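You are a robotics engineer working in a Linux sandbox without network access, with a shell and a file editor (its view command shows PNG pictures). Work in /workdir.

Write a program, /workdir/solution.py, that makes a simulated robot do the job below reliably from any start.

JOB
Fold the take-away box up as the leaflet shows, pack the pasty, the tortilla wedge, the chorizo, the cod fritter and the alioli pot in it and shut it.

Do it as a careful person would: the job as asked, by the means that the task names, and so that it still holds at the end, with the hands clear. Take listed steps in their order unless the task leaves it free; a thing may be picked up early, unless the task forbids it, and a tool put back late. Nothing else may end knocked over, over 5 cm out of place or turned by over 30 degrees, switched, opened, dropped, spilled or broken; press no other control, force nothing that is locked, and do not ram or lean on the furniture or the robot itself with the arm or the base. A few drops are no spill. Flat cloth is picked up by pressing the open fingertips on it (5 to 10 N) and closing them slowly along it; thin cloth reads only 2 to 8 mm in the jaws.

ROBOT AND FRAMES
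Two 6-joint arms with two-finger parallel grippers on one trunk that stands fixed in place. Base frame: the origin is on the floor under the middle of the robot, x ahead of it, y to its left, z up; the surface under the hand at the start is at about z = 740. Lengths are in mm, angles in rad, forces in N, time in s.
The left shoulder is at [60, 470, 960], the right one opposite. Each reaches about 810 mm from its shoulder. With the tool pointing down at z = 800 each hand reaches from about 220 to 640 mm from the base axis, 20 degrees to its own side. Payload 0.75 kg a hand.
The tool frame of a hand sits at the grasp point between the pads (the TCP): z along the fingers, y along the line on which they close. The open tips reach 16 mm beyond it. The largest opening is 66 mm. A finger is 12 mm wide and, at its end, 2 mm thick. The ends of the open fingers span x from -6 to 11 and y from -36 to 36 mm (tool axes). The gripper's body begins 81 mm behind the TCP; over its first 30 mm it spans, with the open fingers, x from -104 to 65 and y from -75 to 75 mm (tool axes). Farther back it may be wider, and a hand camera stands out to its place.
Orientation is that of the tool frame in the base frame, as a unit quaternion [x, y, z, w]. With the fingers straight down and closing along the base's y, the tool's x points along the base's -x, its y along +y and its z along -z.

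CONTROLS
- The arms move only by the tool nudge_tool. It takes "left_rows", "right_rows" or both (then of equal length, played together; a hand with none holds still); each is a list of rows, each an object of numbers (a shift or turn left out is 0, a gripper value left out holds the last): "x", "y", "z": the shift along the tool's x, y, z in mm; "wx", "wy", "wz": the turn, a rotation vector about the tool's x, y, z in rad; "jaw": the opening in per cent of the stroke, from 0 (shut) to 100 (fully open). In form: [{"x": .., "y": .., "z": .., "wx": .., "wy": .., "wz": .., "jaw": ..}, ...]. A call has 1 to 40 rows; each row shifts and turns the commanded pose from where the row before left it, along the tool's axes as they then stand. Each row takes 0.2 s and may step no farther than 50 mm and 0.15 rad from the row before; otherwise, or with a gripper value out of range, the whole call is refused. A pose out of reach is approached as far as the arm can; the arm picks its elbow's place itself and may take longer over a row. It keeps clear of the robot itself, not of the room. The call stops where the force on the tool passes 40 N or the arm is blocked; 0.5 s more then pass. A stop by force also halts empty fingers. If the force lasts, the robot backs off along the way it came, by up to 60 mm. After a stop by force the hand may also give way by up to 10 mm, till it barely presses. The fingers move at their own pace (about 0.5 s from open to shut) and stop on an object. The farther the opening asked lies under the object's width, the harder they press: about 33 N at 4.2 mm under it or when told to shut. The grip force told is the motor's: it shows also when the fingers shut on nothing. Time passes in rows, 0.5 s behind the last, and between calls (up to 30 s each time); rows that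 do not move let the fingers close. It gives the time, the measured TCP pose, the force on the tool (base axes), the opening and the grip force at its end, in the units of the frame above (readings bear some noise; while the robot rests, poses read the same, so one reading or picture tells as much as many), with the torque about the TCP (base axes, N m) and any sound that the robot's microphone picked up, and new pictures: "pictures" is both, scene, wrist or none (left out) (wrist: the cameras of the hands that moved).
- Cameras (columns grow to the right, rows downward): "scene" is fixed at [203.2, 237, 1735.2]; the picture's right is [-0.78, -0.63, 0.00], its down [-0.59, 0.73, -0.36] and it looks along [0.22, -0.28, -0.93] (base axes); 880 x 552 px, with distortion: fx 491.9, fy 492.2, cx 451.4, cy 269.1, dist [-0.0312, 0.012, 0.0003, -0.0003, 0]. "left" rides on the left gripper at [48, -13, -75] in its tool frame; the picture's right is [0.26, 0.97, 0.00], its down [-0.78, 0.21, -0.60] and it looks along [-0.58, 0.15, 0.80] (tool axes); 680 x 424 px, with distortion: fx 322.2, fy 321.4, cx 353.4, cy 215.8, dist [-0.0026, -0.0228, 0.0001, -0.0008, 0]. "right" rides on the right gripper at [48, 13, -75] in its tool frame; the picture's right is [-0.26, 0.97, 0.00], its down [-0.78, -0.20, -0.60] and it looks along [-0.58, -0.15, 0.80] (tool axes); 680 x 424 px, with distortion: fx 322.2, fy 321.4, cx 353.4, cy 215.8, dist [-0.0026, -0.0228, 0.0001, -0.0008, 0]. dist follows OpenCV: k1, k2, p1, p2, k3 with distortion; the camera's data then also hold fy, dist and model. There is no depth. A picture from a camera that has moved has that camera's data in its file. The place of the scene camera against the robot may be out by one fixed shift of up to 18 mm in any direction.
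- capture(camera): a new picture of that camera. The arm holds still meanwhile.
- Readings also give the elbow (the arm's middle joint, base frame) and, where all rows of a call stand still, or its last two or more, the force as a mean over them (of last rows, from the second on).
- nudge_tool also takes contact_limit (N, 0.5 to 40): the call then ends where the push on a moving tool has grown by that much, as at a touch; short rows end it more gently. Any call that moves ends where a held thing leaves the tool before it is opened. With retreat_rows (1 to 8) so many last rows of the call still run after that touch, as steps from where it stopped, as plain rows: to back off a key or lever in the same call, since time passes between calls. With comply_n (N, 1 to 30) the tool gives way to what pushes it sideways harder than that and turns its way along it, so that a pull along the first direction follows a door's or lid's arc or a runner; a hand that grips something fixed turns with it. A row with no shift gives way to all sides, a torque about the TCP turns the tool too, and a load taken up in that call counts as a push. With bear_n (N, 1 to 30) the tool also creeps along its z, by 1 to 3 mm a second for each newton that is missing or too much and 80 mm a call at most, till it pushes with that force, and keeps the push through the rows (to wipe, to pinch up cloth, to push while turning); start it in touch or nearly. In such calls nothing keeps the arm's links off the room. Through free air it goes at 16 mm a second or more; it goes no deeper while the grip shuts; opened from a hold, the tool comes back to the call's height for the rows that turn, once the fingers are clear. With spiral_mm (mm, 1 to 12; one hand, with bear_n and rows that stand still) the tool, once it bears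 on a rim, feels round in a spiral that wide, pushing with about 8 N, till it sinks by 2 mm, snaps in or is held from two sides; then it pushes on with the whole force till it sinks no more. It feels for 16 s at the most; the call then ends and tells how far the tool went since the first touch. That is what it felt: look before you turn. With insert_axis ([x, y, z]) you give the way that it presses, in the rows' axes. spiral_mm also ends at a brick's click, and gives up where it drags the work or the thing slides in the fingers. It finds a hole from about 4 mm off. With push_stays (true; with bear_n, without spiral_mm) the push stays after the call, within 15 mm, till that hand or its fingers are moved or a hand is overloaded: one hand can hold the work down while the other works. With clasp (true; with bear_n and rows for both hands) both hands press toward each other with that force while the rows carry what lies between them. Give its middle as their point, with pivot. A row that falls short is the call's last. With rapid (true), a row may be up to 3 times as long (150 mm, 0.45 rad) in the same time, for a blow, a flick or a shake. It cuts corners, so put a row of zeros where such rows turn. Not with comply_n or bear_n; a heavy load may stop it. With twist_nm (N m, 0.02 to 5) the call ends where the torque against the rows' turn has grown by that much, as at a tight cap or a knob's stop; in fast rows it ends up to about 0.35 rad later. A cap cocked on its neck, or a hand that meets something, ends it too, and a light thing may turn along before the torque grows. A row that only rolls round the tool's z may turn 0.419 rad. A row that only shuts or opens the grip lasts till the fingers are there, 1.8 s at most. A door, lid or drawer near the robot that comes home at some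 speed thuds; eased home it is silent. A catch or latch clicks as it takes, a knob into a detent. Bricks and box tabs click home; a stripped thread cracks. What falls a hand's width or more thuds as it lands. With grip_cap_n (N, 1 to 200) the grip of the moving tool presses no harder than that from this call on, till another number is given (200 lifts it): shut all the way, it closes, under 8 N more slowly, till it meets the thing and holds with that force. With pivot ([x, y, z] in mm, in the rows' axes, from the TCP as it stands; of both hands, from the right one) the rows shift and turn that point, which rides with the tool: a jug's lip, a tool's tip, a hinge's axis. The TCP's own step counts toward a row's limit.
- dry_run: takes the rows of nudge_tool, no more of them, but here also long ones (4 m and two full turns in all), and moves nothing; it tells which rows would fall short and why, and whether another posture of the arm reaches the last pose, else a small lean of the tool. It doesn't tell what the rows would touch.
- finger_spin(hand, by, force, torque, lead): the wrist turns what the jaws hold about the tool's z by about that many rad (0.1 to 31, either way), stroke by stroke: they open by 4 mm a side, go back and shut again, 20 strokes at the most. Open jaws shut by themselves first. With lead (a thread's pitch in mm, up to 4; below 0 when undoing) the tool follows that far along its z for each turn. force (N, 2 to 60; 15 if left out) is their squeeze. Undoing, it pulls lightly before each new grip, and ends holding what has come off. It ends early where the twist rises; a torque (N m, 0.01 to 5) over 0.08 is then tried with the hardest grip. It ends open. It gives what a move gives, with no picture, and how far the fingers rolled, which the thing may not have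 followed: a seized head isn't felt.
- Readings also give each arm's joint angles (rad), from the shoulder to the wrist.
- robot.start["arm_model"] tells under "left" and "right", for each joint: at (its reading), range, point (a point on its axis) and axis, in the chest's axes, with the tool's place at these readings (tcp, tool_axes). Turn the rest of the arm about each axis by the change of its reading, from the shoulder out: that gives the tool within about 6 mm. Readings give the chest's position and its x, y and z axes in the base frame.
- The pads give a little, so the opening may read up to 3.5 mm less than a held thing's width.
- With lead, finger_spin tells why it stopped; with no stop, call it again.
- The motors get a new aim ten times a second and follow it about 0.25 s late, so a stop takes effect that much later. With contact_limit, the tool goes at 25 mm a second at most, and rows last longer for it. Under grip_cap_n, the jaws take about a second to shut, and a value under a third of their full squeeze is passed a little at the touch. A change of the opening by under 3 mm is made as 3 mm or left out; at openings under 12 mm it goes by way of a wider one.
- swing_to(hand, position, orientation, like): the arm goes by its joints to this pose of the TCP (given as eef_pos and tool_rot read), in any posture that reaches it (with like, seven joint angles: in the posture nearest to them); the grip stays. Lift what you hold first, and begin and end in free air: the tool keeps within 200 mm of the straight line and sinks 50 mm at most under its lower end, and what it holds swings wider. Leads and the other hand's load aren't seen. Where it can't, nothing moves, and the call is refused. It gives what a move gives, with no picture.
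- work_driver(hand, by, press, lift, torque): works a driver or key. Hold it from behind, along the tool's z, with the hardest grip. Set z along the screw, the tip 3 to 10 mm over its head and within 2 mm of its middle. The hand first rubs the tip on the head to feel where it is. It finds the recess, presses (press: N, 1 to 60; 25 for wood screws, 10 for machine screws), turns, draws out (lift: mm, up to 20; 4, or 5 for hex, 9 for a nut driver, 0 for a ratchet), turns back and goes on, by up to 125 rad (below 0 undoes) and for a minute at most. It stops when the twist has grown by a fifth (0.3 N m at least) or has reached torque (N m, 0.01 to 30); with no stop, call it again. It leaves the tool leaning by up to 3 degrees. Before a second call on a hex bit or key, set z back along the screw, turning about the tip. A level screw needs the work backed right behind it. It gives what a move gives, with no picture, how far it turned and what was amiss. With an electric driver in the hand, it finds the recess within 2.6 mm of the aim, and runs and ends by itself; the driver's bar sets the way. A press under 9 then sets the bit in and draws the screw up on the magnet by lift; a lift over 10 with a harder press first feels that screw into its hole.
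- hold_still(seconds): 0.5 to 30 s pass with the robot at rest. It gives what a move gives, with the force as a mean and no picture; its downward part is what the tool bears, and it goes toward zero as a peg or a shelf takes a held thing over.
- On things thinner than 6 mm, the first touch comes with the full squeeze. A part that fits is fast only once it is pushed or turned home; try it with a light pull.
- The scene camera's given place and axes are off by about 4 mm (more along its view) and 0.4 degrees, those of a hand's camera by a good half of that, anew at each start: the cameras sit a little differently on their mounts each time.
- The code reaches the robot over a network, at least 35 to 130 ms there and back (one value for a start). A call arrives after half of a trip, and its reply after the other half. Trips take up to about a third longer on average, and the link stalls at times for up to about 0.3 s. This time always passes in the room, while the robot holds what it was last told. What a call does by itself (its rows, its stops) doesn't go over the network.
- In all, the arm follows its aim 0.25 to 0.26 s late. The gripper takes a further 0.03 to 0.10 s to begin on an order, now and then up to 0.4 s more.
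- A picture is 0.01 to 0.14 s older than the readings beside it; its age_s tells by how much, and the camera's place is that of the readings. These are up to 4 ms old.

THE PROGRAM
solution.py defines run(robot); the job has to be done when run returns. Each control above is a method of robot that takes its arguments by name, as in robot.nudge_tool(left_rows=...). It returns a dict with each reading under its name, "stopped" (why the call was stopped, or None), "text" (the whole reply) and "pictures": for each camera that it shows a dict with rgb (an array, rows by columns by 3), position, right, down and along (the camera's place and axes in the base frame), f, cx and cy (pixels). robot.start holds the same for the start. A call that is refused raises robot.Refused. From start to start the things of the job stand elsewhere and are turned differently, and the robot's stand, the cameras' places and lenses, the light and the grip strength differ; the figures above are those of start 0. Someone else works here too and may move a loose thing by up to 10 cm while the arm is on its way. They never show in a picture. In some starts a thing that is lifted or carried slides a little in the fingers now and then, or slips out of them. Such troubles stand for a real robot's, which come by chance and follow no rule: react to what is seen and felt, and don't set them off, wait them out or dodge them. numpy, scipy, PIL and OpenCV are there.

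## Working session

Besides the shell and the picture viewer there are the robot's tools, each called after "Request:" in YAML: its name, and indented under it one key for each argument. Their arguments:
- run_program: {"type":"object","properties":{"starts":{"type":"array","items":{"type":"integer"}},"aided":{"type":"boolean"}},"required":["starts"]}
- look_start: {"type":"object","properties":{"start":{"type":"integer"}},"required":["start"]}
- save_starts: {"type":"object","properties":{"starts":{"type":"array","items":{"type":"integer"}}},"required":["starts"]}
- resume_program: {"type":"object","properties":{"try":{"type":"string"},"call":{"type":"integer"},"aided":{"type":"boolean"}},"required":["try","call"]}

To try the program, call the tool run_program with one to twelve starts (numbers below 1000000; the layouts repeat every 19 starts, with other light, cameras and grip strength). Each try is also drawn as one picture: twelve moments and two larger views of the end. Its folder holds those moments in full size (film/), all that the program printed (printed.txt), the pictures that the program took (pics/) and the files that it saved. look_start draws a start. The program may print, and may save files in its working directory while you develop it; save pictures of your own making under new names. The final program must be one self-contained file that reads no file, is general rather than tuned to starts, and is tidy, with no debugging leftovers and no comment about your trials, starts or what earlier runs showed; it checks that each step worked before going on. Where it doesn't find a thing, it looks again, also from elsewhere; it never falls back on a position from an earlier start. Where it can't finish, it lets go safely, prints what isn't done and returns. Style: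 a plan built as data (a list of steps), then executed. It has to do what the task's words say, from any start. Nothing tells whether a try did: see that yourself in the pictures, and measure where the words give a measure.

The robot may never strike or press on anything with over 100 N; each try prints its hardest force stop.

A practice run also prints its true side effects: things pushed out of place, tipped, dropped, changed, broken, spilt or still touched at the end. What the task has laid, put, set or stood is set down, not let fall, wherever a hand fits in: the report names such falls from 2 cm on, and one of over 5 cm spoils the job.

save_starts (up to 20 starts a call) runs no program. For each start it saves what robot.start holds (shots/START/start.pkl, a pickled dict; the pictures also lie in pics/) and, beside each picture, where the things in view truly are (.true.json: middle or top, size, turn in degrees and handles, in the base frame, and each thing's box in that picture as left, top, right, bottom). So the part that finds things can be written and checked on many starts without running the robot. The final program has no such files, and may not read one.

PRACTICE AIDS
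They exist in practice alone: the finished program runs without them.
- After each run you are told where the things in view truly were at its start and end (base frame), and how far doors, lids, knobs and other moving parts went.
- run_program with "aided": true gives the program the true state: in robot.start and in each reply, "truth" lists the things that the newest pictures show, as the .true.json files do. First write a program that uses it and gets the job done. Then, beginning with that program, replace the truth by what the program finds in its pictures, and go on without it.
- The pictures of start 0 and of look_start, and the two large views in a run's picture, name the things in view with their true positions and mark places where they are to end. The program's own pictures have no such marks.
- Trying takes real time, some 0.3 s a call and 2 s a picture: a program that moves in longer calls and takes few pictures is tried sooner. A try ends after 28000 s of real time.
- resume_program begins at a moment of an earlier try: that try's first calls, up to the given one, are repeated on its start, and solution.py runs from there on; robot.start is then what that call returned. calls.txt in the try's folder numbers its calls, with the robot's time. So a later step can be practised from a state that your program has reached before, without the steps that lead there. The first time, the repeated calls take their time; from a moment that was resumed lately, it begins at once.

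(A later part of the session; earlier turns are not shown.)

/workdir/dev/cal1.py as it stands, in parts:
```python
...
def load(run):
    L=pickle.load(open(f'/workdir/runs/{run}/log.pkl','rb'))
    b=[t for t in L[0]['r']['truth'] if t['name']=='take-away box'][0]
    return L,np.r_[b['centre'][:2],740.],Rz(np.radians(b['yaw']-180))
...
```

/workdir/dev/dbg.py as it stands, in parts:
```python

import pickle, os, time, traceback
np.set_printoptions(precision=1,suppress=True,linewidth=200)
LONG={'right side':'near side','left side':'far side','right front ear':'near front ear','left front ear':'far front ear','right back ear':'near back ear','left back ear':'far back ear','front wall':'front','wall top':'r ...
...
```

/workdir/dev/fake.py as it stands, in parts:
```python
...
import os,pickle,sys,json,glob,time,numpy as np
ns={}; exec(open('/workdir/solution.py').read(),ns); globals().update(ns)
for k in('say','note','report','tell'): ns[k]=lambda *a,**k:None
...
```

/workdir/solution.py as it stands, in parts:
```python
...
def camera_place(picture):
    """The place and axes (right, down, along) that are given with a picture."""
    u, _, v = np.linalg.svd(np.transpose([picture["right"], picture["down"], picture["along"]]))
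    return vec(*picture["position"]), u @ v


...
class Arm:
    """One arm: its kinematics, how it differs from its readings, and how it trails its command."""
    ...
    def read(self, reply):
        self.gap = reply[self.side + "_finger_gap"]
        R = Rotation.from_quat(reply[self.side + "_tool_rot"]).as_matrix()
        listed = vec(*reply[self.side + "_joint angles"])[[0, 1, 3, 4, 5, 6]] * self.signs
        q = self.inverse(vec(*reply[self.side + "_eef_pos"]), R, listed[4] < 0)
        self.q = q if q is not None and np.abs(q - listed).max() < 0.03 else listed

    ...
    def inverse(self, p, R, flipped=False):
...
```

Request:
run_program:
  starts: [100,101,102,103,104,105,106,107,108,109]

```text
start 100: the program ran to its end; ended at 1254 s after 442 calls; force stops 0; side effects: none; picture: runs/090_start100/film.png
truly, at the start (base frame, mm): take-away box middle [429.0, 267.0, 741.0], turned -179.0 degrees; pasty middle [278.0, -255.0, 754.0], turned -86.0 degrees; take-away box inside top [429.0, 265.0, 743.0], turned -179.0 degrees; tortilla wedge middle [340.0, -255.0, 757.0], turned -90.0 degrees; chorizo middle [402.0, -255.0, 756.0], turned -96.0 degrees; cod fritter middle [460.0, -255.0, 758.0], turned -82.0 degrees; alioli pot middle [522.0, -255.0, 759.0], turned -90.0 degrees; take-away box right back ear middle [311.0, 139.0, 741.0], turned to 0.0 degrees (shut 90.0, open 0.0); take-away box right lid wing middle [323.0, 15.0, 741.0], turned to 0.0 degrees (shut 90.0, open 0.0); take-away box back wall middle [431.0, 141.0, 741.0], turned to -0.0 degrees (shut 90.0, open 0.0); take-away box lid middle [434.0, 21.0, 741.0], turned to 0.0 degrees (shut 90.0, open 0.0); black order tray middle [400.0, -255.0, 746.0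], turned -90.0 degrees; take-away box right side middle [308.0, 265.0, 741.0], turned to 0.0 degrees (shut 90.0, open 0.0); take-away box lid flap middle [436.0, -95.0, 741.0], turned to 0.0 degrees (shut 90.0, open 0.0); take-away box left back ear middle [552.0, 144.0, 741.0], turned to 0.0 degrees (shut 90.0, open 0.0); take-away box left lid wing middle [544.0, 19.0, 741.0], turned to 0.0 degrees (shut 90.0, open 0.0)
truly, at the end (base frame, mm): take-away box middle [375.0, 9.0, 742.0], turned -3.0 degrees; take-away box lid middle [375.0, 16.0, 790.0], turned to 92.4 degrees (shut 90.0, open 0.0); take-away box back wall middle [381.0, 112.0, 766.0], turned to 87.4 degrees (shut 90.0, open 0.0); black order tray middle [400.0, -255.0, 746.0], turned -90.0 degrees; take-away box left lid wing middle [285.0, 18.0, 771.0], turned to 96.1 degrees (shut 90.0, open 0.0); take-away box left side middle [278.0, 15.0, 766.0], turned to 89.8 degrees (shut 90.0, open 0.0); take-away box right lid wing middle [466.0, 8.0, 771.0], turned to 91.7 degrees (shut 90.0, open 0.0); take-away box right side middle [471.0, 4.0, 766.0], turned to 89.8 degrees (shut 90.0, open 0.0); take-away box wall top middle [369.0, -89.0, 789.0], turned to 95.0 degrees (shut 90.0, open 0.0); take-away box lid flap middle [369.0, -81.0, 771.0], turned to 87.2 degrees (shut 90.0, open 0.0); take-away box inner wall middle [369.0, -85.0, 765.0], turned to 84.2 degrees (shut 90.0, open 0.0); take-away box front wall middle [369.0, -92.0, 766.0], turned to 89.4 degrees (shut 90.0, open 0.0); box leaflet middle [672.0, 129.0, 873.0], turned -91.0 degrees
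truly, parts that move: take-away box right back ear turns from 90 (shut) to 0 (open) degrees: 0 at the start, -8.1 to 150.2 on the way, 89.4 at the end; take-away box right lid wing turns from 90 (shut) to 0 (open) degrees: 0 at the start, -0.3 to 160.4 on the way, 91.7 at the end; take-away box back wall turns from 90 (shut) to 0 (open) degrees: -0 at the start, -0.2 to 90.5 on the way, 87.4 at the end; take-away box lid turns from 90 (shut) to 0 (open) degrees: 0 at the start, 0 to 92.4 on the way, 92.4 at the end; take-away box right side turns from 90 (shut) to 0 (open) degrees: 0 at the start, 0 to 139.8 on the way, 89.8 at the end; take-away box lid flap turns from 90 (shut) to 0 (open) degrees: 0 at the start, -9.8 to 136.3 on the way, 87.2 at the end; take-away box left back ear turns from 90 (shut) to 0 (open) degrees: 0 at the start, -0.9 to 147.6 on the way, 89.4 at the end; take-away box left lid wing turns from 90 (shut) to 0 (open) degrees: 0 at the start, 0 to 163 on the way, 96.1 at the end
The box is folded, packed and shut.

start 101: the program ran to its end; ended at 1137 s after 408 calls; force stops 0; side effects: none; picture: runs/090_start101/film.png
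truly, at the start (base frame, mm): take-away box middle [506.0, 285.0, 741.0], turned 178.0 degrees; pasty middle [378.0, -255.0, 754.0], turned -86.0 degrees; take-away box inside top [506.0, 284.0, 743.0], turned 178.0 degrees; tortilla wedge middle [440.0, -255.0, 757.0], turned -90.0 degrees; chorizo middle [502.0, -255.0, 756.0], turned -96.0 degrees; cod fritter middle [560.0, -255.0, 758.0], turned -82.0 degrees; alioli pot middle [622.0, -255.0, 759.0], turned -90.0 degrees; take-away box right lid wing middle [387.0, 40.0, 741.0], turned to 0.0 degrees (shut 90.0, open 0.0); take-away box right back ear middle [381.0, 164.0, 741.0], turned to 0.0 degrees (shut 90.0, open 0.0); take-away box lid middle [497.0, 39.0, 741.0], turned to 0.0 degrees (shut 90.0, open 0.0); black order tray middle [500.0, -255.0, 746.0], turned -90.0 degrees; take-away box lid flap middle [494.0, -77.0, 741.0], turned to 0.0 degrees (shut 90.0, open 0.0); take-away box back wall middle [502.0, 160.0, 741.0], turned to -0.0 degrees (shut 90.0, open 0.0); take-away box right side middle [385.0, 290.0, 741.0], turned to 0.0 degrees (shut 90.0, open 0.0); take-away box left lid wing middle [608.0, 32.0, 741.0], turned to 0.0 degrees (shut 90.0, open 0.0); take-away box left back ear middle [622.0, 156.0, 741.0], turned to 0.0 degrees (shut 90.0, open 0.0)
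truly, at the end (base frame, mm): take-away box middle [371.0, 20.0, 741.0], turned -3.0 degrees; take-away box inside top [371.0, 22.0, 743.0], turned -3.0 degrees; take-away box lid middle [371.0, 27.0, 791.0], turned to 92.0 degrees (shut 90.0, open 0.0); take-away box back wall middle [376.0, 123.0, 766.0], turned to 87.3 degrees (shut 90.0, open 0.0); take-away box left lid wing middle [280.0, 28.0, 772.0], turned to 94.7 degrees (shut 90.0, open 0.0); black order tray middle [490.0, -256.0, 746.0], turned -90.0 degrees; take-away box left side middle [274.0, 25.0, 766.0], turned to 89.4 degrees (shut 90.0, open 0.0); take-away box right lid wing middle [461.0, 19.0, 772.0], turned to 94.8 degrees (shut 90.0, open 0.0); take-away box right side middle [467.0, 15.0, 766.0], turned to 89.4 degrees (shut 90.0, open 0.0); take-away box wall top middle [366.0, -78.0, 790.0], turned to 81.9 degrees (shut 90.0, open 0.0); take-away box lid flap middle [366.0, -70.0, 772.0], turned to 87.5 degrees (shut 90.0, open 0.0); take-away box inner wall middle [366.0, -74.0, 767.0], turned to 97.2 degrees (shut 90.0, open 0.0); take-away box front wall middle [365.0, -81.0, 766.0], turned to 89.5 degrees (shut 90.0, open 0.0); burger press plunger middle [660.0, -670.0, 1042.0], slid to -0.0 (shut 0.0, open 85.0)
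truly, parts that move: take-away box right lid wing turns from 90 (shut) to 0 (open) degrees: 0 at the start, 0 to 160.5 on the way, 94.8 at the end; take-away box right back ear turns from 90 (shut) to 0 (open) degrees: 0 at the start, -8.5 to 148.3 on the way, 89.4 at the end; take-away box lid turns from 90 (shut) to 0 (open) degrees: 0 at the start, 0 to 92 on the way, 92 at the end; take-away box lid flap turns from 90 (shut) to 0 (open) degrees: 0 at the start, -9.7 to 136.6 on the way, 87.5 at the end; take-away box back wall turns from 90 (shut) to 0 (open) degrees: -0 at the start, -0.7 to 90.5 on the way, 87.3 at the end; take-away box right side turns from 90 (shut) to 0 (open) degrees: 0 at the start, 0 to 139.9 on the way, 89.4 at the end; take-away box left lid wing turns from 90 (shut) to 0 (open) degrees: 0 at the start, -0.2 to 160.4 on the way, 94.7 at the end; take-away box left back ear turns from 90 (shut) to 0 (open) degrees: 0 at the start, -0.9 to 144.7 on the way, 89.4 at the end
The box is folded, packed and shut.

start 102: the program ran to its end; ended at 1193 s after 417 calls; force stops 0; side effects: none; picture: runs/090_start102/film.png
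truly, at the start (base frame, mm): take-away box middle [505.0, 225.0, 741.0], turned 166.0 degrees; pasty middle [328.0, -305.0, 754.0], turned -86.0 degrees; take-away box inside top [504.0, 224.0, 743.0], turned 166.0 degrees; tortilla wedge middle [390.0, -305.0, 757.0], turned -90.0 degrees; chorizo middle [452.0, -305.0, 756.0], turned -96.0 degrees; cod fritter middle [510.0, -305.0, 758.0], turned -82.0 degrees; alioli pot middle [572.0, -305.0, 759.0], turned -90.0 degrees; take-away box right lid wing middle [335.0, 11.0, 741.0], turned to 0.0 degrees (shut 90.0, open 0.0); take-away box right back ear middle [357.0, 134.0, 741.0], turned to 0.0 degrees (shut 90.0, open 0.0); take-away box lid middle [443.0, -13.0, 741.0], turned to 0.0 degrees (shut 90.0, open 0.0); take-away box lid flap middle [414.0, -125.0, 741.0], turned to 0.0 degrees (shut 90.0, open 0.0); black order tray middle [450.0, -305.0, 746.0], turned -90.0 degrees; take-away box back wall middle [473.0, 104.0, 741.0], turned to -0.0 degrees (shut 90.0, open 0.0); take-away box left lid wing middle [550.0, -44.0, 741.0], turned to 0.0 degrees (shut 90.0, open 0.0); take-away box right side middle [388.0, 255.0, 741.0], turned to 0.0 degrees (shut 90.0, open 0.0); take-away box left back ear middle [590.0, 74.0, 741.0], turned to 0.0 degrees (shut 90.0, open 0.0)
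truly, at the end (base frame, mm): take-away box middle [368.0, 11.0, 741.0], turned -3.0 degrees; take-away box inside top [368.0, 12.0, 743.0], turned -3.0 degrees; black order tray middle [450.0, -305.0, 746.0], turned -90.0 degrees; take-away box back wall middle [373.0, 113.0, 766.0], turned to 88.5 degrees (shut 90.0, open 0.0); take-away box lid middle [369.0, 17.0, 786.0], turned to 93.5 degrees (shut 90.0, open 0.0); take-away box left lid wing middle [278.0, 19.0, 767.0], turned to 94.9 degrees (shut 90.0, open 0.0); take-away box left side middle [272.0, 16.0, 766.0], turned to 89.5 degrees (shut 90.0, open 0.0); take-away box right lid wing middle [460.0, 10.0, 767.0], turned to 91.0 degrees (shut 90.0, open 0.0); take-away box right side middle [465.0, 6.0, 766.0], turned to 89.5 degrees (shut 90.0, open 0.0); take-away box wall top middle [363.0, -88.0, 790.0], turned to 81.0 degrees (shut 90.0, open 0.0); take-away box inner wall middle [363.0, -84.0, 767.0], turned to 98.0 degrees (shut 90.0, open 0.0); take-away box lid flap middle [364.0, -80.0, 763.0], turned to 86.5 degrees (shut 90.0, open 0.0); take-away box front wall middle [363.0, -91.0, 766.0], turned to 89.5 degrees (shut 90.0, open 0.0)
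truly, parts that move: take-away box right lid wing turns from 90 (shut) to 0 (open) degrees: 0 at the start, 0 to 158.3 on the way, 91 at the end; take-away box right back ear turns from 90 (shut) to 0 (open) degrees: 0 at the start, -6.9 to 153.6 on the way, 89.5 at the end; take-away box lid turns from 90 (shut) to 0 (open) degrees: 0 at the start, 0 to 93.5 on the way, 93.5 at the end; take-away box lid flap turns from 90 (shut) to 0 (open) degrees: 0 at the start, -8.8 to 135.7 on the way, 86.5 at the end; take-away box back wall turns from 90 (shut) to 0 (open) degrees: -0 at the start, -0.1 to 90.5 on the way, 88.5 at the end; take-away box left lid wing turns from 90 (shut) to 0 (open) degrees: 0 at the start, 0 to 160.7 on the way, 94.9 at the end; take-away box right side turns from 90 (shut) to 0 (open) degrees: 0 at the start, 0 to 139.2 on the way, 89.5 at the end; take-away box left back ear turns from 90 (shut) to 0 (open) degrees: 0 at the start, -0.9 to 147.9 on the way, 89.5 at the end
The box is folded, packed and shut.

start 103: the program ran to its end; ended at 1113 s after 399 calls; force stops 0; side effects: none; picture: runs/090_start103/film.png
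truly, at the start (base frame, mm): take-away box middle [466.0, 279.0, 741.0], turned -174.0 degrees; pasty middle [278.0, -255.0, 754.0], turned -86.0 degrees; take-away box inside top [466.0, 277.0, 743.0], turned -174.0 degrees; tortilla wedge middle [340.0, -255.0, 757.0], turned -90.0 degrees; chorizo middle [402.0, -255.0, 756.0], turned -96.0 degrees; cod fritter middle [460.0, -255.0, 758.0], turned -82.0 degrees; alioli pot middle [522.0, -255.0, 759.0], turned -90.0 degrees; black order tray middle [400.0, -255.0, 746.0], turned -90.0 degrees; take-away box lid flap middle [503.0, -81.0, 741.0], turned to 0.0 degrees (shut 90.0, open 0.0); take-away box right back ear middle [359.0, 142.0, 741.0], turned to 0.0 degrees (shut 90.0, open 0.0); take-away box right lid wing middle [381.0, 19.0, 741.0], turned to 0.0 degrees (shut 90.0, open 0.0); take-away box right side middle [346.0, 267.0, 741.0], turned to 0.0 degrees (shut 90.0, open 0.0); take-away box back wall middle [479.0, 154.0, 741.0], turned to -0.0 degrees (shut 90.0, open 0.0); take-away box lid middle [491.0, 34.0, 741.0], turned to 0.0 degrees (shut 90.0, open 0.0); box leaflet middle [735.0, -5.0, 873.0], turned -85.0 degrees; take-away box left lid wing middle [602.0, 42.0, 741.0], turned to 0.0 degrees (shut 90.0, open 0.0)
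truly, at the end (base frame, mm): take-away box middle [375.0, 19.0, 741.0], turned -3.0 degrees; take-away box lid middle [375.0, 26.0, 791.0], turned to 91.8 degrees (shut 90.0, open 0.0); take-away box back wall middle [380.0, 121.0, 766.0], turned to 87.3 degrees (shut 90.0, open 0.0); black order tray middle [400.0, -255.0, 746.0], turned -90.0 degrees; take-away box left lid wing middle [285.0, 27.0, 772.0], turned to 94.7 degrees (shut 90.0, open 0.0); take-away box left side middle [278.0, 24.0, 766.0], turned to 89.4 degrees (shut 90.0, open 0.0); take-away box right lid wing middle [467.0, 17.0, 772.0], turned to 89.8 degrees (shut 90.0, open 0.0); take-away box right side middle [471.0, 13.0, 766.0], turned to 89.4 degrees (shut 90.0, open 0.0); take-away box wall top middle [370.0, -80.0, 790.0], turned to 81.4 degrees (shut 90.0, open 0.0); take-away box lid flap middle [370.0, -72.0, 773.0], turned to 87.7 degrees (shut 90.0, open 0.0); take-away box inner wall middle [370.0, -76.0, 767.0], turned to 97.6 degrees (shut 90.0, open 0.0); take-away box front wall middle [369.0, -83.0, 766.0], turned to 89.5 degrees (shut 90.0, open 0.0)
truly, parts that move: take-away box lid flap turns from 90 (shut) to 0 (open) degrees: 0 at the start, -11 to 136 on the way, 87.7 at the end; take-away box right back ear turns from 90 (shut) to 0 (open) degrees: 0 at the start, -7.1 to 150.6 on the way, 89.4 at the end; take-away box right lid wing turns from 90 (shut) to 0 (open) degrees: 0 at the start, 0 to 156.6 on the way, 89.8 at the end; take-away box right side turns from 90 (shut) to 0 (open) degrees: 0 at the start, 0 to 139.3 on the way, 89.4 at the end; take-away box back wall turns from 90 (shut) to 0 (open) degrees: -0 at the start, -0.4 to 90.5 on the way,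 87.3 at the end; take-away box lid turns from 90 (shut) to 0 (open) degrees: 0 at the start, 0 to 91.8 on the way, 91.8 at the end; take-away box left lid wing turns from 90 (shut) to 0 (open) degrees: 0 at the start, 0 to 160.6 on the way, 94.7 at the end; take-away box front wall turns from 90 (shut) to 0 (open) degrees: -0 at the start, -0.1 to 91.2 on the way, 89.5 at the end
The box is folded, packed and shut.

start 104: the program ran to its end; ended at 460 s after 184 calls; force stops 0; side effects: none; picture: runs/090_start104/film.png
truly, at the start (base frame, mm): take-away box middle [500.0, 295.0, 741.0], turned 180.0 degrees; pasty middle [378.0, -205.0, 754.0], turned -86.0 degrees; take-away box inside top [500.0, 293.0, 743.0], turned 180.0 degrees; tortilla wedge middle [440.0, -205.0, 757.0], turned -90.0 degrees; chorizo middle [502.0, -205.0, 756.0], turned -96.0 degrees; cod fritter middle [560.0, -205.0, 758.0], turned -82.0 degrees; alioli pot middle [622.0, -205.0, 759.0], turned -90.0 degrees; take-away box right back ear middle [380.0, 169.0, 741.0], turned to 0.0 degrees (shut 90.0, open 0.0); take-away box right lid wing middle [389.0, 45.0, 741.0], turned to 0.0 degrees (shut 90.0, open 0.0); take-away box lid middle [500.0, 48.0, 741.0], turned to 0.0 degrees (shut 90.0, open 0.0); take-away box back wall middle [500.0, 169.0, 741.0], turned to -0.0 degrees (shut 90.0, open 0.0); take-away box right side middle [379.0, 295.0, 741.0], turned to 0.0 degrees (shut 90.0, open 0.0); take-away box lid flap middle [500.0, -68.0, 741.0], turned to 0.0 degrees (shut 90.0, open 0.0); mince ball middle [635.0, -789.0, 893.0], turned -90.0 degrees; burger press plunger middle [660.0, -620.0, 1042.0], slid to -0.0 (shut 0.0, open 85.0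); take-away box left lid wing middle [611.0, 45.0, 741.0], turned to 0.0 degrees (shut 90.0, open 0.0)
truly, at the end (base frame, mm): take-away box middle [500.0, 295.0, 741.0], turned 180.0 degrees; pasty middle [378.0, -205.0, 754.0], turned -86.0 degrees; take-away box inside top [500.0, 293.0, 743.0], turned 180.0 degrees; tortilla wedge middle [440.0, -205.0, 757.0], turned -90.0 degrees; chorizo middle [502.0, -205.0, 756.0], turned -96.0 degrees; cod fritter middle [560.0, -205.0, 758.0], turned -82.0 degrees; alioli pot middle [622.0, -205.0, 759.0], turned -90.0 degrees; take-away box right lid wing middle [389.0, 45.0, 741.0], turned to 0.0 degrees (shut 90.0, open 0.0); take-away box lid middle [500.0, 48.0, 741.0], turned to 0.0 degrees (shut 90.0, open 0.0); take-away box lid flap middle [500.0, -68.0, 741.0], turned to 0.0 degrees (shut 90.0, open 0.0); take-away box back wall middle [500.0, 169.0, 741.0], turned to -0.0 degrees (shut 90.0, open 0.0); take-away box right back ear middle [380.0, 169.0, 741.0], turned to 0.0 degrees (shut 90.0, open 0.0); take-away box left lid wing middle [611.0, 45.0, 741.0], turned to 0.0 degrees (shut 90.0, open 0.0); take-away box left back ear middle [620.0, 169.0, 741.0], turned to 0.0 degrees (shut 90.0, open 0.0); black order tray middle [500.0, -205.0, 746.0], turned -90.0 degrees; take-away box right side middle [379.0, 295.0, 741.0], turned to 0.0 degrees (shut 90.0, open 0.0)
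truly, parts that move: take-away box right back ear turns from 90 (shut) to 0 (open) degrees: 0 at the start, 0 to 0 on the way, 0 at the end; take-away box right lid wing turns from 90 (shut) to 0 (open) degrees: 0 at the start, 0 to 0 on the way, 0 at the end; take-away box lid turns from 90 (shut) to 0 (open) degrees: 0 at the start, 0 to 0 on the way, 0 at the end; take-away box back wall turns from 90 (shut) to 0 (open) degrees: -0 at the start, -0 to -0 on the way, -0 at the end; take-away box right side turns from 90 (shut) to 0 (open) degrees: 0 at the start, 0 to 0 on the way, 0 at the end; take-away box lid flap turns from 90 (shut) to 0 (open) degrees: 0 at the start, 0 to 0 on the way, 0 at the end; burger press plunger slides from 0 (shut) to 85 (open) mm: -0 at the start, -0 to -0 on the way, -0 at the end; take-away box left lid wing turns from 90 (shut) to 0 (open) degrees: 0 at the start, 0 to 0 on the way, 0 at the end
Gave up, as the pictures don't agree. Not done: gauge the right arm, find the food, take hold of the flap, fold up the near side, fold up the far side, fold in the far back ear, fold in the far front ear, fold in the near front ear, fold in the near back ear, crease the front wall, roll the front wall over the ears, click the tabs into their slots, fold up the back wall, turn the box toward the food, fold the near wing, press the crease of the near wing, fold the far wing, press the crease of the far wing, fold the flap, draw the box near, pack the pasty, pack the tortilla wedge, pack the chorizo, pack the cod fritter, pack the alioli pot, shut the box.

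start 105: the program ran to its end; ended at 1175 s after 416 calls; force stops 0; side effects: none; picture: runs/090_start105/film.png
truly, at the start (base frame, mm): take-away box middle [499.0, 334.0, 741.0], turned 171.0 degrees; pasty middle [328.0, -205.0, 754.0], turned -86.0 degrees; take-away box inside top [499.0, 332.0, 743.0], turned 171.0 degrees; tortilla wedge middle [390.0, -205.0, 757.0], turned -90.0 degrees; chorizo middle [452.0, -205.0, 756.0], turned -96.0 degrees; cod fritter middle [510.0, -205.0, 758.0], turned -82.0 degrees; alioli pot middle [572.0, -205.0, 759.0], turned -90.0 degrees; take-away box right lid wing middle [350.0, 105.0, 741.0], turned to 0.0 degrees (shut 90.0, open 0.0); take-away box lid middle [460.0, 91.0, 741.0], turned to 0.0 degrees (shut 90.0, open 0.0); take-away box lid flap middle [441.0, -24.0, 741.0], turned to 0.0 degrees (shut 90.0, open 0.0); black order tray middle [450.0, -205.0, 746.0], turned -90.0 degrees; take-away box right back ear middle [360.0, 230.0, 741.0], turned to 0.0 degrees (shut 90.0, open 0.0); take-away box back wall middle [479.0, 210.0, 741.0], turned to -0.0 degrees (shut 90.0, open 0.0); take-away box left lid wing middle [569.0, 70.0, 741.0], turned to 0.0 degrees (shut 90.0, open 0.0); take-away box left back ear middle [598.0, 191.0, 741.0], turned to 0.0 degrees (shut 90.0, open 0.0); take-away box right side middle [380.0, 353.0, 741.0], turned to 0.0 degrees (shut 90.0, open 0.0)
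truly, at the end (base frame, mm): take-away box inside top [378.0, 14.0, 743.0], turned -2.0 degrees; take-away box back wall middle [382.0, 114.0, 766.0], turned to 88.6 degrees (shut 90.0, open 0.0); take-away box lid middle [379.0, 18.0, 786.0], turned to 93.3 degrees (shut 90.0, open 0.0); take-away box left lid wing middle [287.0, 18.0, 767.0], turned to 90.4 degrees (shut 90.0, open 0.0); take-away box left side middle [282.0, 15.0, 766.0], turned to 89.5 degrees (shut 90.0, open 0.0); burger press plunger middle [610.0, -620.0, 1042.0], slid to -0.0 (shut 0.0, open 85.0); take-away box right lid wing middle [470.0, 13.0, 767.0], turned to 91.0 degrees (shut 90.0, open 0.0); black order tray middle [450.0, -206.0, 746.0], turned -90.0 degrees; take-away box right side middle [475.0, 9.0, 766.0], turned to 89.5 degrees (shut 90.0, open 0.0); take-away box wall top middle [375.0, -86.0, 790.0], turned to 81.0 degrees (shut 90.0, open 0.0); take-away box inner wall middle [375.0, -83.0, 767.0], turned to 98.0 degrees (shut 90.0, open 0.0); take-away box lid flap middle [375.0, -79.0, 763.0], turned to 86.7 degrees (shut 90.0, open 0.0); take-away box front wall middle [375.0, -90.0, 766.0], turned to 89.5 degrees (shut 90.0, open 0.0); mince ball middle [585.0, -789.0, 893.0], turned -90.0 degrees
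truly, parts that move: take-away box right lid wing turns from 90 (shut) to 0 (open) degrees: 0 at the start, 0 to 159.4 on the way, 91 at the end; take-away box lid turns from 90 (shut) to 0 (open) degrees: 0 at the start, 0 to 93.4 on the way, 93.3 at the end; take-away box lid flap turns from 90 (shut) to 0 (open) degrees: 0 at the start, -10 to 135.7 on the way, 86.7 at the end; take-away box right back ear turns from 90 (shut) to 0 (open) degrees: 0 at the start, -8.1 to 154.6 on the way, 89.5 at the end; take-away box back wall turns from 90 (shut) to 0 (open) degrees: -0 at the start, -0.5 to 90.5 on the way, 88.6 at the end; take-away box left lid wing turns from 90 (shut) to 0 (open) degrees: 0 at the start, 0 to 157.8 on the way, 90.4 at the end; take-away box left back ear turns from 90 (shut) to 0 (open) degrees: 0 at the start, -0.9 to 144.1 on the way, 89.5 at the end; take-away box right side turns from 90 (shut) to 0 (open) degrees: 0 at the start, 0 to 139.8 on the way, 89.5 at the end
The box is folded, packed and shut.

start 106: the program ran to its end; ended at 1220 s after 426 calls; force stops 1, the hardest at 40 N; side effects: none; picture: runs/090_start106/film.png
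truly, at the start (base frame, mm): take-away box middle [477.0, 214.0, 741.0], turned 169.0 degrees; pasty middle [328.0, -305.0, 754.0], turned -86.0 degrees; take-away box inside top [476.0, 212.0, 743.0], turned 169.0 degrees; tortilla wedge middle [390.0, -305.0, 757.0], turned -90.0 degrees; chorizo middle [452.0, -305.0, 756.0], turned -96.0 degrees; cod fritter middle [510.0, -305.0, 758.0], turned -82.0 degrees; alioli pot middle [572.0, -305.0, 759.0], turned -90.0 degrees; take-away box right back ear middle [334.0, 114.0, 741.0], turned to 0.0 degrees (shut 90.0, open 0.0); take-away box right lid wing middle [320.0, -10.0, 741.0], turned to 0.0 degrees (shut 90.0, open 0.0); take-away box back wall middle [452.0, 90.0, 741.0], turned to -0.0 degrees (shut 90.0, open 0.0); take-away box lid middle [429.0, -28.0, 741.0], turned to 0.0 degrees (shut 90.0, open 0.0); take-away box right side middle [358.0, 237.0, 741.0], turned to 0.0 degrees (shut 90.0, open 0.0); black order tray middle [450.0, -305.0, 746.0], turned -90.0 degrees; take-away box lid flap middle [407.0, -142.0, 741.0], turned to 0.0 degrees (shut 90.0, open 0.0); take-away box left back ear middle [571.0, 68.0, 741.0], turned to 0.0 degrees (shut 90.0, open 0.0); take-away box left lid wing middle [537.0, -52.0, 741.0], turned to 0.0 degrees (shut 90.0, open 0.0)
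truly, at the end (base frame, mm): take-away box inside top [372.0, 18.0, 743.0], turned -3.0 degrees; black order tray middle [447.0, -305.0, 746.0], turned -90.0 degrees; take-away box back wall middle [377.0, 118.0, 766.0], turned to 88.7 degrees (shut 90.0, open 0.0); take-away box lid middle [372.0, 23.0, 786.0], turned to 93.3 degrees (shut 90.0, open 0.0); take-away box left lid wing middle [281.0, 24.0, 767.0], turned to 91.5 degrees (shut 90.0, open 0.0); take-away box left side middle [276.0, 21.0, 766.0], turned to 89.4 degrees (shut 90.0, open 0.0); take-away box right lid wing middle [464.0, 16.0, 767.0], turned to 90.2 degrees (shut 90.0, open 0.0); take-away box right side middle [469.0, 12.0, 766.0], turned to 89.4 degrees (shut 90.0, open 0.0); take-away box wall top middle [368.0, -82.0, 790.0], turned to 81.3 degrees (shut 90.0, open 0.0); take-away box inner wall middle [368.0, -78.0, 767.0], turned to 97.8 degrees (shut 90.0, open 0.0); take-away box lid flap middle [368.0, -74.0, 763.0], turned to 86.7 degrees (shut 90.0, open 0.0); take-away box front wall middle [368.0, -85.0, 766.0], turned to 89.5 degrees (shut 90.0, open 0.0)
truly, parts that move: take-away box right back ear turns from 90 (shut) to 0 (open) degrees: 0 at the start, -6.8 to 148.9 on the way, 89.5 at the end; take-away box right lid wing turns from 90 (shut) to 0 (open) degrees: 0 at the start, 0 to 157.2 on the way, 90.2 at the end; take-away box back wall turns from 90 (shut) to 0 (open) degrees: -0 at the start, -0.8 to 90.5 on the way, 88.7 at the end; take-away box lid turns from 90 (shut) to 0 (open) degrees: 0 at the start, 0 to 93.3 on the way, 93.3 at the end; take-away box right side turns from 90 (shut) to 0 (open) degrees: 0 at the start, 0 to 139.1 on the way, 89.4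 at the end; take-away box lid flap turns from 90 (shut) to 0 (open) degrees: 0 at the start, -8.9 to 136.5 on the way, 86.7 at the end; take-away box left back ear turns from 90 (shut) to 0 (open) degrees: 0 at the start, -0.9 to 147.9 on the way, 89.5 at the end; take-away box left lid wing turns from 90 (shut) to 0 (open) degrees: 0 at the start, 0 to 160.1 on the way, 91.5 at the end
The box is folded, packed and shut.

start 107: the program ran to its end; ended at 1173 s after 428 calls; force stops 1, the hardest at 40 N; side effects: tapa tortilla wedge broken; picture: runs/090_start107/film.png
truly, at the start (base frame, mm): take-away box middle [494.0, 290.0, 741.0], turned 179.0 degrees; pasty middle [328.0, -255.0, 754.0], turned -86.0 degrees; take-away box inside top [494.0, 288.0, 743.0], turned 179.0 degrees; tortilla wedge middle [390.0, -255.0, 757.0], turned -90.0 degrees; chorizo middle [452.0, -255.0, 756.0], turned -96.0 degrees; cod fritter middle [510.0, -255.0, 758.0], turned -82.0 degrees; alioli pot middle [572.0, -255.0, 759.0], turned -90.0 degrees; take-away box right lid wing middle [379.0, 42.0, 741.0], turned to 0.0 degrees (shut 90.0, open 0.0); take-away box right back ear middle [371.0, 167.0, 741.0], turned to 0.0 degrees (shut 90.0, open 0.0); take-away box lid middle [490.0, 44.0, 741.0], turned to 0.0 degrees (shut 90.0, open 0.0); take-away box back wall middle [492.0, 164.0, 741.0], turned to -0.0 degrees (shut 90.0, open 0.0); black order tray middle [450.0, -255.0, 746.0], turned -90.0 degrees; take-away box right side middle [373.0, 292.0, 741.0], turned to 0.0 degrees (shut 90.0, open 0.0); take-away box lid flap middle [488.0, -72.0, 741.0], turned to 0.0 degrees (shut 90.0, open 0.0); take-away box left lid wing middle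 [601.0, 39.0, 741.0], turned to 0.0 degrees (shut 90.0, open 0.0); take-away box left back ear middle [612.0, 163.0, 741.0], turned to 0.0 degrees (shut 90.0, open 0.0)
truly, at the end (base frame, mm): take-away box middle [368.0, 11.0, 741.0], turned -3.0 degrees; take-away box inside top [368.0, 13.0, 743.0], turned -3.0 degrees; take-away box back wall middle [373.0, 113.0, 766.0], turned to 89.4 degrees (shut 90.0, open 0.0); take-away box lid middle [368.0, 17.0, 786.0], turned to 92.6 degrees (shut 90.0, open 0.0); black order tray middle [449.0, -253.0, 746.0], turned -90.0 degrees; take-away box left lid wing middle [278.0, 19.0, 767.0], turned to 94.2 degrees (shut 90.0, open 0.0); take-away box left side middle [271.0, 16.0, 766.0], turned to 89.4 degrees (shut 90.0, open 0.0); take-away box right lid wing middle [460.0, 9.0, 767.0], turned to 90.7 degrees (shut 90.0, open 0.0); take-away box right side middle [465.0, 6.0, 766.0], turned to 89.4 degrees (shut 90.0, open 0.0); take-away box wall top middle [363.0, -87.0, 790.0], turned to 82.7 degrees (shut 90.0, open 0.0); take-away box inner wall middle [363.0, -83.0, 767.0], turned to 96.4 degrees (shut 90.0, open 0.0); take-away box lid flap middle [363.0, -80.0, 763.0], turned to 87.6 degrees (shut 90.0, open 0.0); take-away box front wall middle [363.0, -91.0, 766.0], turned to 89.4 degrees (shut 90.0, open 0.0)
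truly, parts that move: take-away box right lid wing turns from 90 (shut) to 0 (open) degrees: 0 at the start, 0 to 158.1 on the way, 90.7 at the end; take-away box right back ear turns from 90 (shut) to 0 (open) degrees: 0 at the start, -6.7 to 149.8 on the way, 89.5 at the end; take-away box lid turns from 90 (shut) to 0 (open) degrees: 0 at the start, 0 to 92.6 on the way, 92.6 at the end; take-away box back wall turns from 90 (shut) to 0 (open) degrees: -0 at the start, -0.6 to 90.5 on the way, 89.4 at the end; take-away box right side turns from 90 (shut) to 0 (open) degrees: 0 at the start, 0 to 138.9 on the way, 89.4 at the end; take-away box lid flap turns from 90 (shut) to 0 (open) degrees: 0 at the start, -10.7 to 136 on the way, 87.6 at the end; take-away box left lid wing turns from 90 (shut) to 0 (open) degrees: 0 at the start, 0 to 161.1 on the way, 94.2 at the end; take-away box left back ear turns from 90 (shut) to 0 (open) degrees: 0 at the start, -1 to 145.2 on the way, 89.5 at the end
The box is folded, packed and shut.

start 108: the program ran to its end; ended at 1238 s after 468 calls; force stops 1, the hardest at 41 N; side effects: none; picture: runs/090_start108/film.png
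truly, at the start (base frame, mm): take-away box middle [492.0, 364.0, 741.0], turned -175.0 degrees; pasty middle [328.0, -155.0, 754.0], turned -86.0 degrees; take-away box inside top [492.0, 362.0, 743.0], turned -175.0 degrees; tortilla wedge middle [390.0, -155.0, 757.0], turned -90.0 degrees; chorizo middle [452.0, -155.0, 756.0], turned -96.0 degrees; cod fritter middle [510.0, -155.0, 758.0], turned -82.0 degrees; alioli pot middle [572.0, -155.0, 759.0], turned -90.0 degrees; black order tray middle [450.0, -155.0, 746.0], turned -90.0 degrees; take-away box back wall middle [502.0, 238.0, 741.0], turned to -0.0 degrees (shut 90.0, open 0.0); take-away box right side middle [372.0, 354.0, 741.0], turned to 0.0 degrees (shut 90.0, open 0.0); take-away box right back ear middle [382.0, 229.0, 741.0], turned to 0.0 degrees (shut 90.0, open 0.0); take-away box left side middle [612.0, 374.0, 741.0], turned to 0.0 degrees (shut 90.0, open 0.0); take-away box left back ear middle [622.0, 249.0, 741.0], turned to 0.0 degrees (shut 90.0, open 0.0); take-away box front wall middle [481.0, 489.0, 741.0], turned to -0.0 degrees (shut 90.0, open 0.0); take-away box lid flap middle [522.0, 3.0, 741.0], turned to 0.0 degrees (shut 90.0, open 0.0); take-away box lid middle [512.0, 118.0, 741.0], turned to 0.0 degrees (shut 90.0, open 0.0)
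truly, at the end (base frame, mm): take-away box middle [376.0, 18.0, 741.0], turned -3.0 degrees; take-away box inside top [376.0, 20.0, 743.0], turned -3.0 degrees; take-away box back wall middle [381.0, 120.0, 766.0], turned to 88.9 degrees (shut 90.0, open 0.0); take-away box lid middle [376.0, 24.0, 786.0], turned to 93.1 degrees (shut 90.0, open 0.0); take-away box left lid wing middle [286.0, 27.0, 767.0], turned to 94.9 degrees (shut 90.0, open 0.0); take-away box left side middle [279.0, 24.0, 766.0], turned to 89.4 degrees (shut 90.0, open 0.0); take-away box right lid wing middle [466.0, 17.0, 767.0], turned to 94.4 degrees (shut 90.0, open 0.0); take-away box right side middle [472.0, 13.0, 766.0], turned to 89.4 degrees (shut 90.0, open 0.0); take-away box wall top middle [370.0, -80.0, 789.0], turned to 92.2 degrees (shut 90.0, open 0.0); take-away box lid flap middle [371.0, -72.0, 763.0], turned to 86.9 degrees (shut 90.0, open 0.0); take-away box inner wall middle [370.0, -76.0, 766.0], turned to 87.0 degrees (shut 90.0, open 0.0); take-away box front wall middle [370.0, -83.0, 766.0], turned to 89.4 degrees (shut 90.0, open 0.0); black order tray middle [450.0, -155.0, 746.0], turned -90.0 degrees; mince ball middle [585.0, -739.0, 893.0], turned -90.0 degrees; fork drawer middle [419.0, -753.0, 736.0], slid to 0.0 (shut 0.0, open 352.0); side plate middle [605.0, -765.0, 874.0], turned -90.0 degrees
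truly, parts that move: take-away box back wall turns from 90 (shut) to 0 (open) degrees: -0 at the start, -0.8 to 90.5 on the way, 88.9 at the end; take-away box right side turns from 90 (shut) to 0 (open) degrees: 0 at the start, 0 to 138.9 on the way, 89.4 at the end; take-away box right back ear turns from 90 (shut) to 0 (open) degrees: 0 at the start, -6.7 to 148.4 on the way, 89.5 at the end; take-away box left side turns from 90 (shut) to 0 (open) degrees: 0 at the start, 0 to 140.7 on the way, 89.4 at the end; take-away box left back ear turns from 90 (shut) to 0 (open) degrees: 0 at the start, -0.9 to 144 on the way, 89.5 at the end; take-away box front wall turns from 90 (shut) to 0 (open) degrees: -0 at the start, -0 to 90.9 on the way, 89.4 at the end; take-away box lid flap turns from 90 (shut) to 0 (open) degrees: 0 at the start, -10.5 to 135.9 on the way, 86.9 at the end; take-away box lid turns from 90 (shut) to 0 (open) degrees: 0 at the start, 0 to 93.1 on the way, 93.1 at the end
The box is folded, packed and shut.

start 109: the program ran to its end; ended at 1148 s after 413 calls; force stops 0; side effects: none; picture: runs/090_start109/film.png
truly, at the start (base frame, mm): take-away box middle [438.0, 315.0, 741.0], turned 177.0 degrees; pasty middle [278.0, -205.0, 754.0], turned -86.0 degrees; take-away box inside top [438.0, 313.0, 743.0], turned 177.0 degrees; tortilla wedge middle [340.0, -205.0, 757.0], turned -90.0 degrees; chorizo middle [402.0, -205.0, 756.0], turned -96.0 degrees; cod fritter middle [460.0, -205.0, 758.0], turned -82.0 degrees; alioli pot middle [522.0, -205.0, 759.0], turned -90.0 degrees; black order tray middle [400.0, -205.0, 746.0], turned -90.0 degrees; take-away box right lid wing middle [313.0, 72.0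, 741.0], turned to 0.0 degrees (shut 90.0, open 0.0); take-away box lid flap middle [418.0, -47.0, 741.0], turned to 0.0 degrees (shut 90.0, open 0.0); take-away box right back ear middle [311.0, 196.0, 741.0], turned to 0.0 degrees (shut 90.0, open 0.0); take-away box lid middle [424.0, 69.0, 741.0], turned to 0.0 degrees (shut 90.0, open 0.0); take-away box back wall middle [431.0, 189.0, 741.0], turned to -0.0 degrees (shut 90.0, open 0.0); take-away box right side middle [317.0, 321.0, 741.0], turned to 0.0 degrees (shut 90.0, open 0.0); take-away box left lid wing middle [535.0, 59.0, 741.0], turned to 0.0 degrees (shut 90.0, open 0.0); take-away box left back ear middle [551.0, 183.0, 741.0], turned to 0.0 degrees (shut 90.0, open 0.0)
truly, at the end (base frame, mm): take-away box middle [363.0, 16.0, 741.0], turned -3.0 degrees; take-away box inside top [364.0, 18.0, 743.0], turned -3.0 degrees; take-away box back wall middle [368.0, 118.0, 766.0], turned to 89.2 degrees (shut 90.0, open 0.0); take-away box lid middle [364.0, 22.0, 786.0], turned to 92.8 degrees (shut 90.0, open 0.0); burger press plunger middle [560.0, -620.0, 1042.0], slid to -0.0 (shut 0.0, open 85.0); take-away box left lid wing middle [273.0, 24.0, 767.0], turned to 94.7 degrees (shut 90.0, open 0.0); take-away box left side middle [267.0, 21.0, 766.0], turned to 89.4 degrees (shut 90.0, open 0.0); black order tray middle [407.0, -203.0, 746.0], turned -90.0 degrees; take-away box right lid wing middle [454.0, 15.0, 767.0], turned to 94.3 degrees (shut 90.0, open 0.0); take-away box right side middle [460.0, 11.0, 766.0], turned to 89.4 degrees (shut 90.0, open 0.0); take-away box wall top middle [359.0, -82.0, 790.0], turned to 81.5 degrees (shut 90.0, open 0.0); take-away box inner wall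 middle [359.0, -78.0, 767.0], turned to 97.5 degrees (shut 90.0, open 0.0); take-away box lid flap middle [359.0, -75.0, 763.0], turned to 87.3 degrees (shut 90.0, open 0.0); take-away box front wall middle [358.0, -86.0, 766.0], turned to 89.5 degrees (shut 90.0, open 0.0); mince ball middle [535.0, -789.0, 893.0], turned -90.0 degrees; box leaflet middle [708.0, 146.0, 873.0], turned -100.0 degrees
truly, parts that move: take-away box right lid wing turns from 90 (shut) to 0 (open) degrees: 0 at the start, -0.9 to 159.4 on the way, 94.3 at the end; take-away box lid flap turns from 90 (shut) to 0 (open) degrees: 0 at the start, -9.8 to 135.9 on the way, 87.3 at the end; take-away box right back ear turns from 90 (shut) to 0 (open) degrees: 0 at the start, -8.2 to 146.4 on the way, 89.5 at the end; take-away box lid turns from 90 (shut) to 0 (open) degrees: 0 at the start, 0 to 92.8 on the way, 92.8 at the end; take-away box back wall turns from 90 (shut) to 0 (open) degrees: -0 at the start, -0.3 to 90.5 on the way, 89.2 at the end; take-away box right side turns from 90 (shut) to 0 (open) degrees: 0 at the start, 0 to 139.8 on the way, 89.4 at the end; take-away box left lid wing turns from 90 (shut) to 0 (open) degrees: 0 at the start, -0.1 to 160.3 on the way, 94.7 at the end; take-away box left back ear turns from 90 (shut) to 0 (open) degrees: 0 at the start, -1 to 147 on the way, 89.5 at the end
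The box is folded, packed and shut.
```

```bash
cd /workdir; ls runs/090_start104 runs/090_start104/pics | head -30; head -c 1500 runs/090_start104/calls.txt; echo; grep -n -i "stop" runs/090_start10[678]/calls.txt | cut -c1-260
```

```text
runs/090_start104:
calls.txt
film
film.png
pics
printed.txt
solution.py

runs/090_start104/pics:
000_left.json
000_left.png
000_right.json
000_right.png
000_scene.json
000_scene.png
003_scene.json
003_scene.png
006_left.json
006_left.png
010_left.json
010_left.png
013_left.json
013_left.png
016_left.json
016_left.png
019_left.json
019_left.png
022_left.json
022_left.png
026_left.json
1 1.3 s swing_to
2 2.0 s swing_to
3 2.1 s capture
4 7.4 s nudge_tool
5 8.1 s nudge_tool
6 16.2 s nudge_tool
7 18.4 s nudge_tool
8 19.1 s nudge_tool
9 27.3 s nudge_tool
10 28.1 s nudge_tool
11 35.7 s nudge_tool
12 36.5 s nudge_tool
13 41.5 s nudge_tool
14 42.3 s nudge_tool
15 50.2 s nudge_tool
16 51.0 s nudge_tool
17 59.5 s nudge_tool
18 61.8 s nudge_tool
19 62.6 s nudge_tool
20 70.6 s nudge_tool
21 71.4 s nudge_tool
22 79.9 s nudge_tool
23 80.8 s nudge_tool
24 81.6 s nudge_tool
25 86.3 s nudge_tool
26 87.1 s nudge_tool
27 93.5 s nudge_tool
28 94.2 s nudge_tool
29 103.0 s nudge_tool
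30 104.7 s nudge_tool
31 105.5 s nudge_tool
32 114.2 s nudge_tool
33 115.2 s nudge_tool
34 115.3 s capture
35 123.0 s nudge_tool
36 123.8 s nudge_tool
37 132.3 s nudge_tool
38 135.9 s nudge_tool
39 136.7 s nudge_tool
40 140.1 s nudge_tool
41 140.8 s nudge_tool
42 145.7 s nudge_tool
43 146.4 s nudge_tool
44 154.5 s nudge_tool
45 158.0 s nudge_tool
46 158.8 s nudge_tool
47 164.8 s nudge_tool
48 165.6 s nudge_tool
49 169.4 s nudge_tool
50 170.2 s nudge_tool
51 173.6 s nudge_tool
52 174.4 s nudge_tool
53 180.0 s nudge_tool
54 180.7 s nudge_tool
55 184.6 s nudge_tool
56 185.3 s nudge_tool
57 189.6 s nudge_tool
58 190.3 s nudge_tool
59 191.1 s nudge_tool
60 191.9 s nudge_tool
61 193.0 s nudge_tool
62 193.9 s nudge_tool
63 195.1 s nudge_tool
64 196.7 s nudge_tool
65 198.2 s nudge_tool
66 199.2 s nudge_tool
67 200.1 s nudge_tool
68 201.3 s nudge_tool
69 202.8 s nudge_tool
70 204.4 s nudge_tool
71 205.9 s n
```

View /workdir/runs/090_start104/film.png

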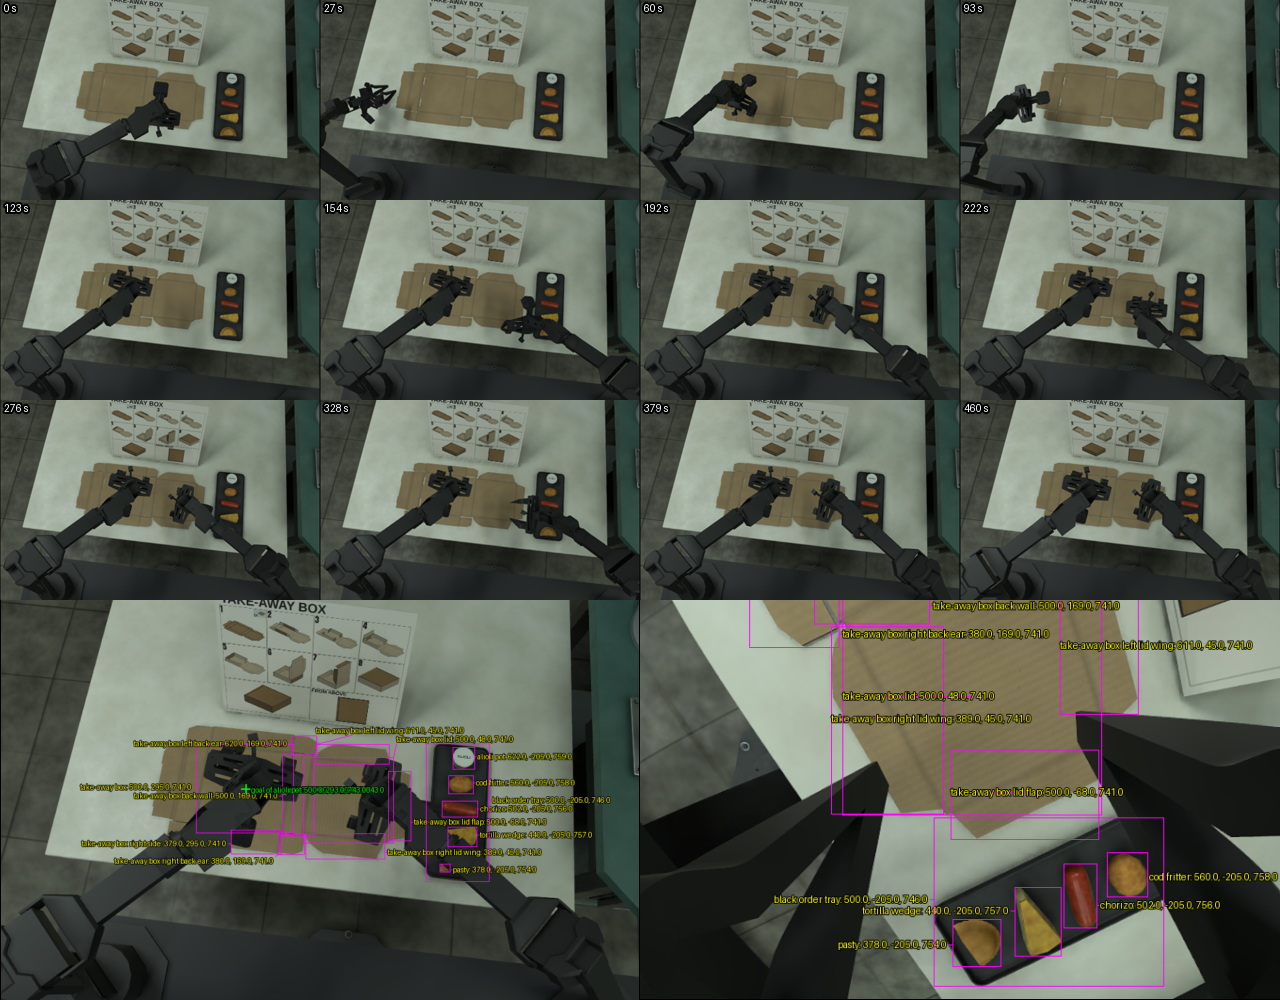

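```bash
cd /workdir; ls runs/090_start104/pics/*.png | xargs -n1 basename | tr '\n' ' '; cat runs/090_start104/pics/039_right.json 2>/dev/null || cat $(ls runs/090_start104/pics/*right.json | sed -n 2p); cat > dev/rp.py <<'EOF'
"""Helpers to replay perception on the pictures of an unaided try."""
import json,glob,os,pickle,numpy as np,cv2
exec(open('/workdir/solution.py').read().split("\nimport pickle, os, time")[0])
np.set_printoptions(precision=1,suppress=True,linewidth=200)
def say(*a,**k): pass
note=report=tell=say
def pic(run,name):
    d=json.load(open(f'/workdir/runs/{run}/pics/{name}.json')); d['rgb']=cv2.imread(f'/workdir/runs/{run}/pics/{name}.png')[...,::-1].copy(); return d
def names(run,cam): return sorted((os.path.basename(f)[:-4] for f in glob.glob(f'/workdir/runs/{run}/pics/*_{cam}.png')),key=lambda n:int(n.split('_')[0]))
def arm_of(start,side): return Arm(side,pickle.load(open(f'/workdir/shots/{start}/start.pkl','rb')))
def put(arm,p):
    lens,view=camera_place(p); R=view@arm.mount[1].T; arm.q=arm.inverse(lens-R@arm.mount[0],R)
EOF
```

```text
000_left.png 000_right.png 000_scene.png 003_scene.png 006_left.png 010_left.png 013_left.png 016_left.png 019_left.png 022_left.png 026_left.png 029_left.png 033_left.png 036_left.png 039_left.png 043_left.png 047_scene.png 050_left.png 050_scene.png 054_right.png 057_right.png 059_right.png 063_right.png 066_right.png 068_right.png 071_right.png 073_right.png 076_right.png 078_right.png 080_left.png 080_scene.png 093_left.png 093_scene.png 095_left.png 095_scene.png 099_right.png 101_right.png 103_right.png 107_right.png 109_right.png 112_right.png 114_right.png 116_right.png 119_right.png 121_right.png 123_left.png 123_scene.png 135_left.png 135_scene.png 137_left.png 137_scene.png 140_right.png 143_right.png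 145_right.png 149_right.png 151_right.png 153_right.png 155_right.png 158_right.png 160_right.png 162_right.png 164_left.png 164_scene.png 176_left.png 176_scene.png 178_left.png 178_scene.png 181_right.png 183_right.png 186_right.png 189_right.png 191_right.png 194_right.png 196_right.png 198_right.png 200_right.png 202_right.png 204_left.png 204_scene.png {"position": [448.6, -4.2, 1011.2], "right": [-0.2543, -0.9671, -0.0075], "down": [-0.9671, 0.2543, -0.002], "along": [0.0038, 0.0067, -1.0], "f": 322.2, "cx": 353.4, "cy": 215.8, "fy": 321.4, "dist": [-0.0026, -0.0228, 0.0001, -0.0008, 0], "model": "radial", "age_s": 0.029}
```

Request:
save_starts:
  starts: [101,104,106,107,108,109]

```text
shots/101: start.pkl, pics/000_scene.true.json, pics/000_right.true.json, pics/000_left.true.json
shots/104: start.pkl, pics/000_scene.true.json, pics/000_right.true.json, pics/000_left.true.json
shots/106: start.pkl, pics/000_scene.true.json, pics/000_right.true.json, pics/000_left.true.json
shots/107: start.pkl, pics/000_scene.true.json, pics/000_right.true.json, pics/000_left.true.json
shots/108: start.pkl, pics/000_scene.true.json, pics/000_right.true.json, pics/000_left.true.json
shots/109: start.pkl, pics/000_scene.true.json, pics/000_right.true.json, pics/000_left.true.json
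```

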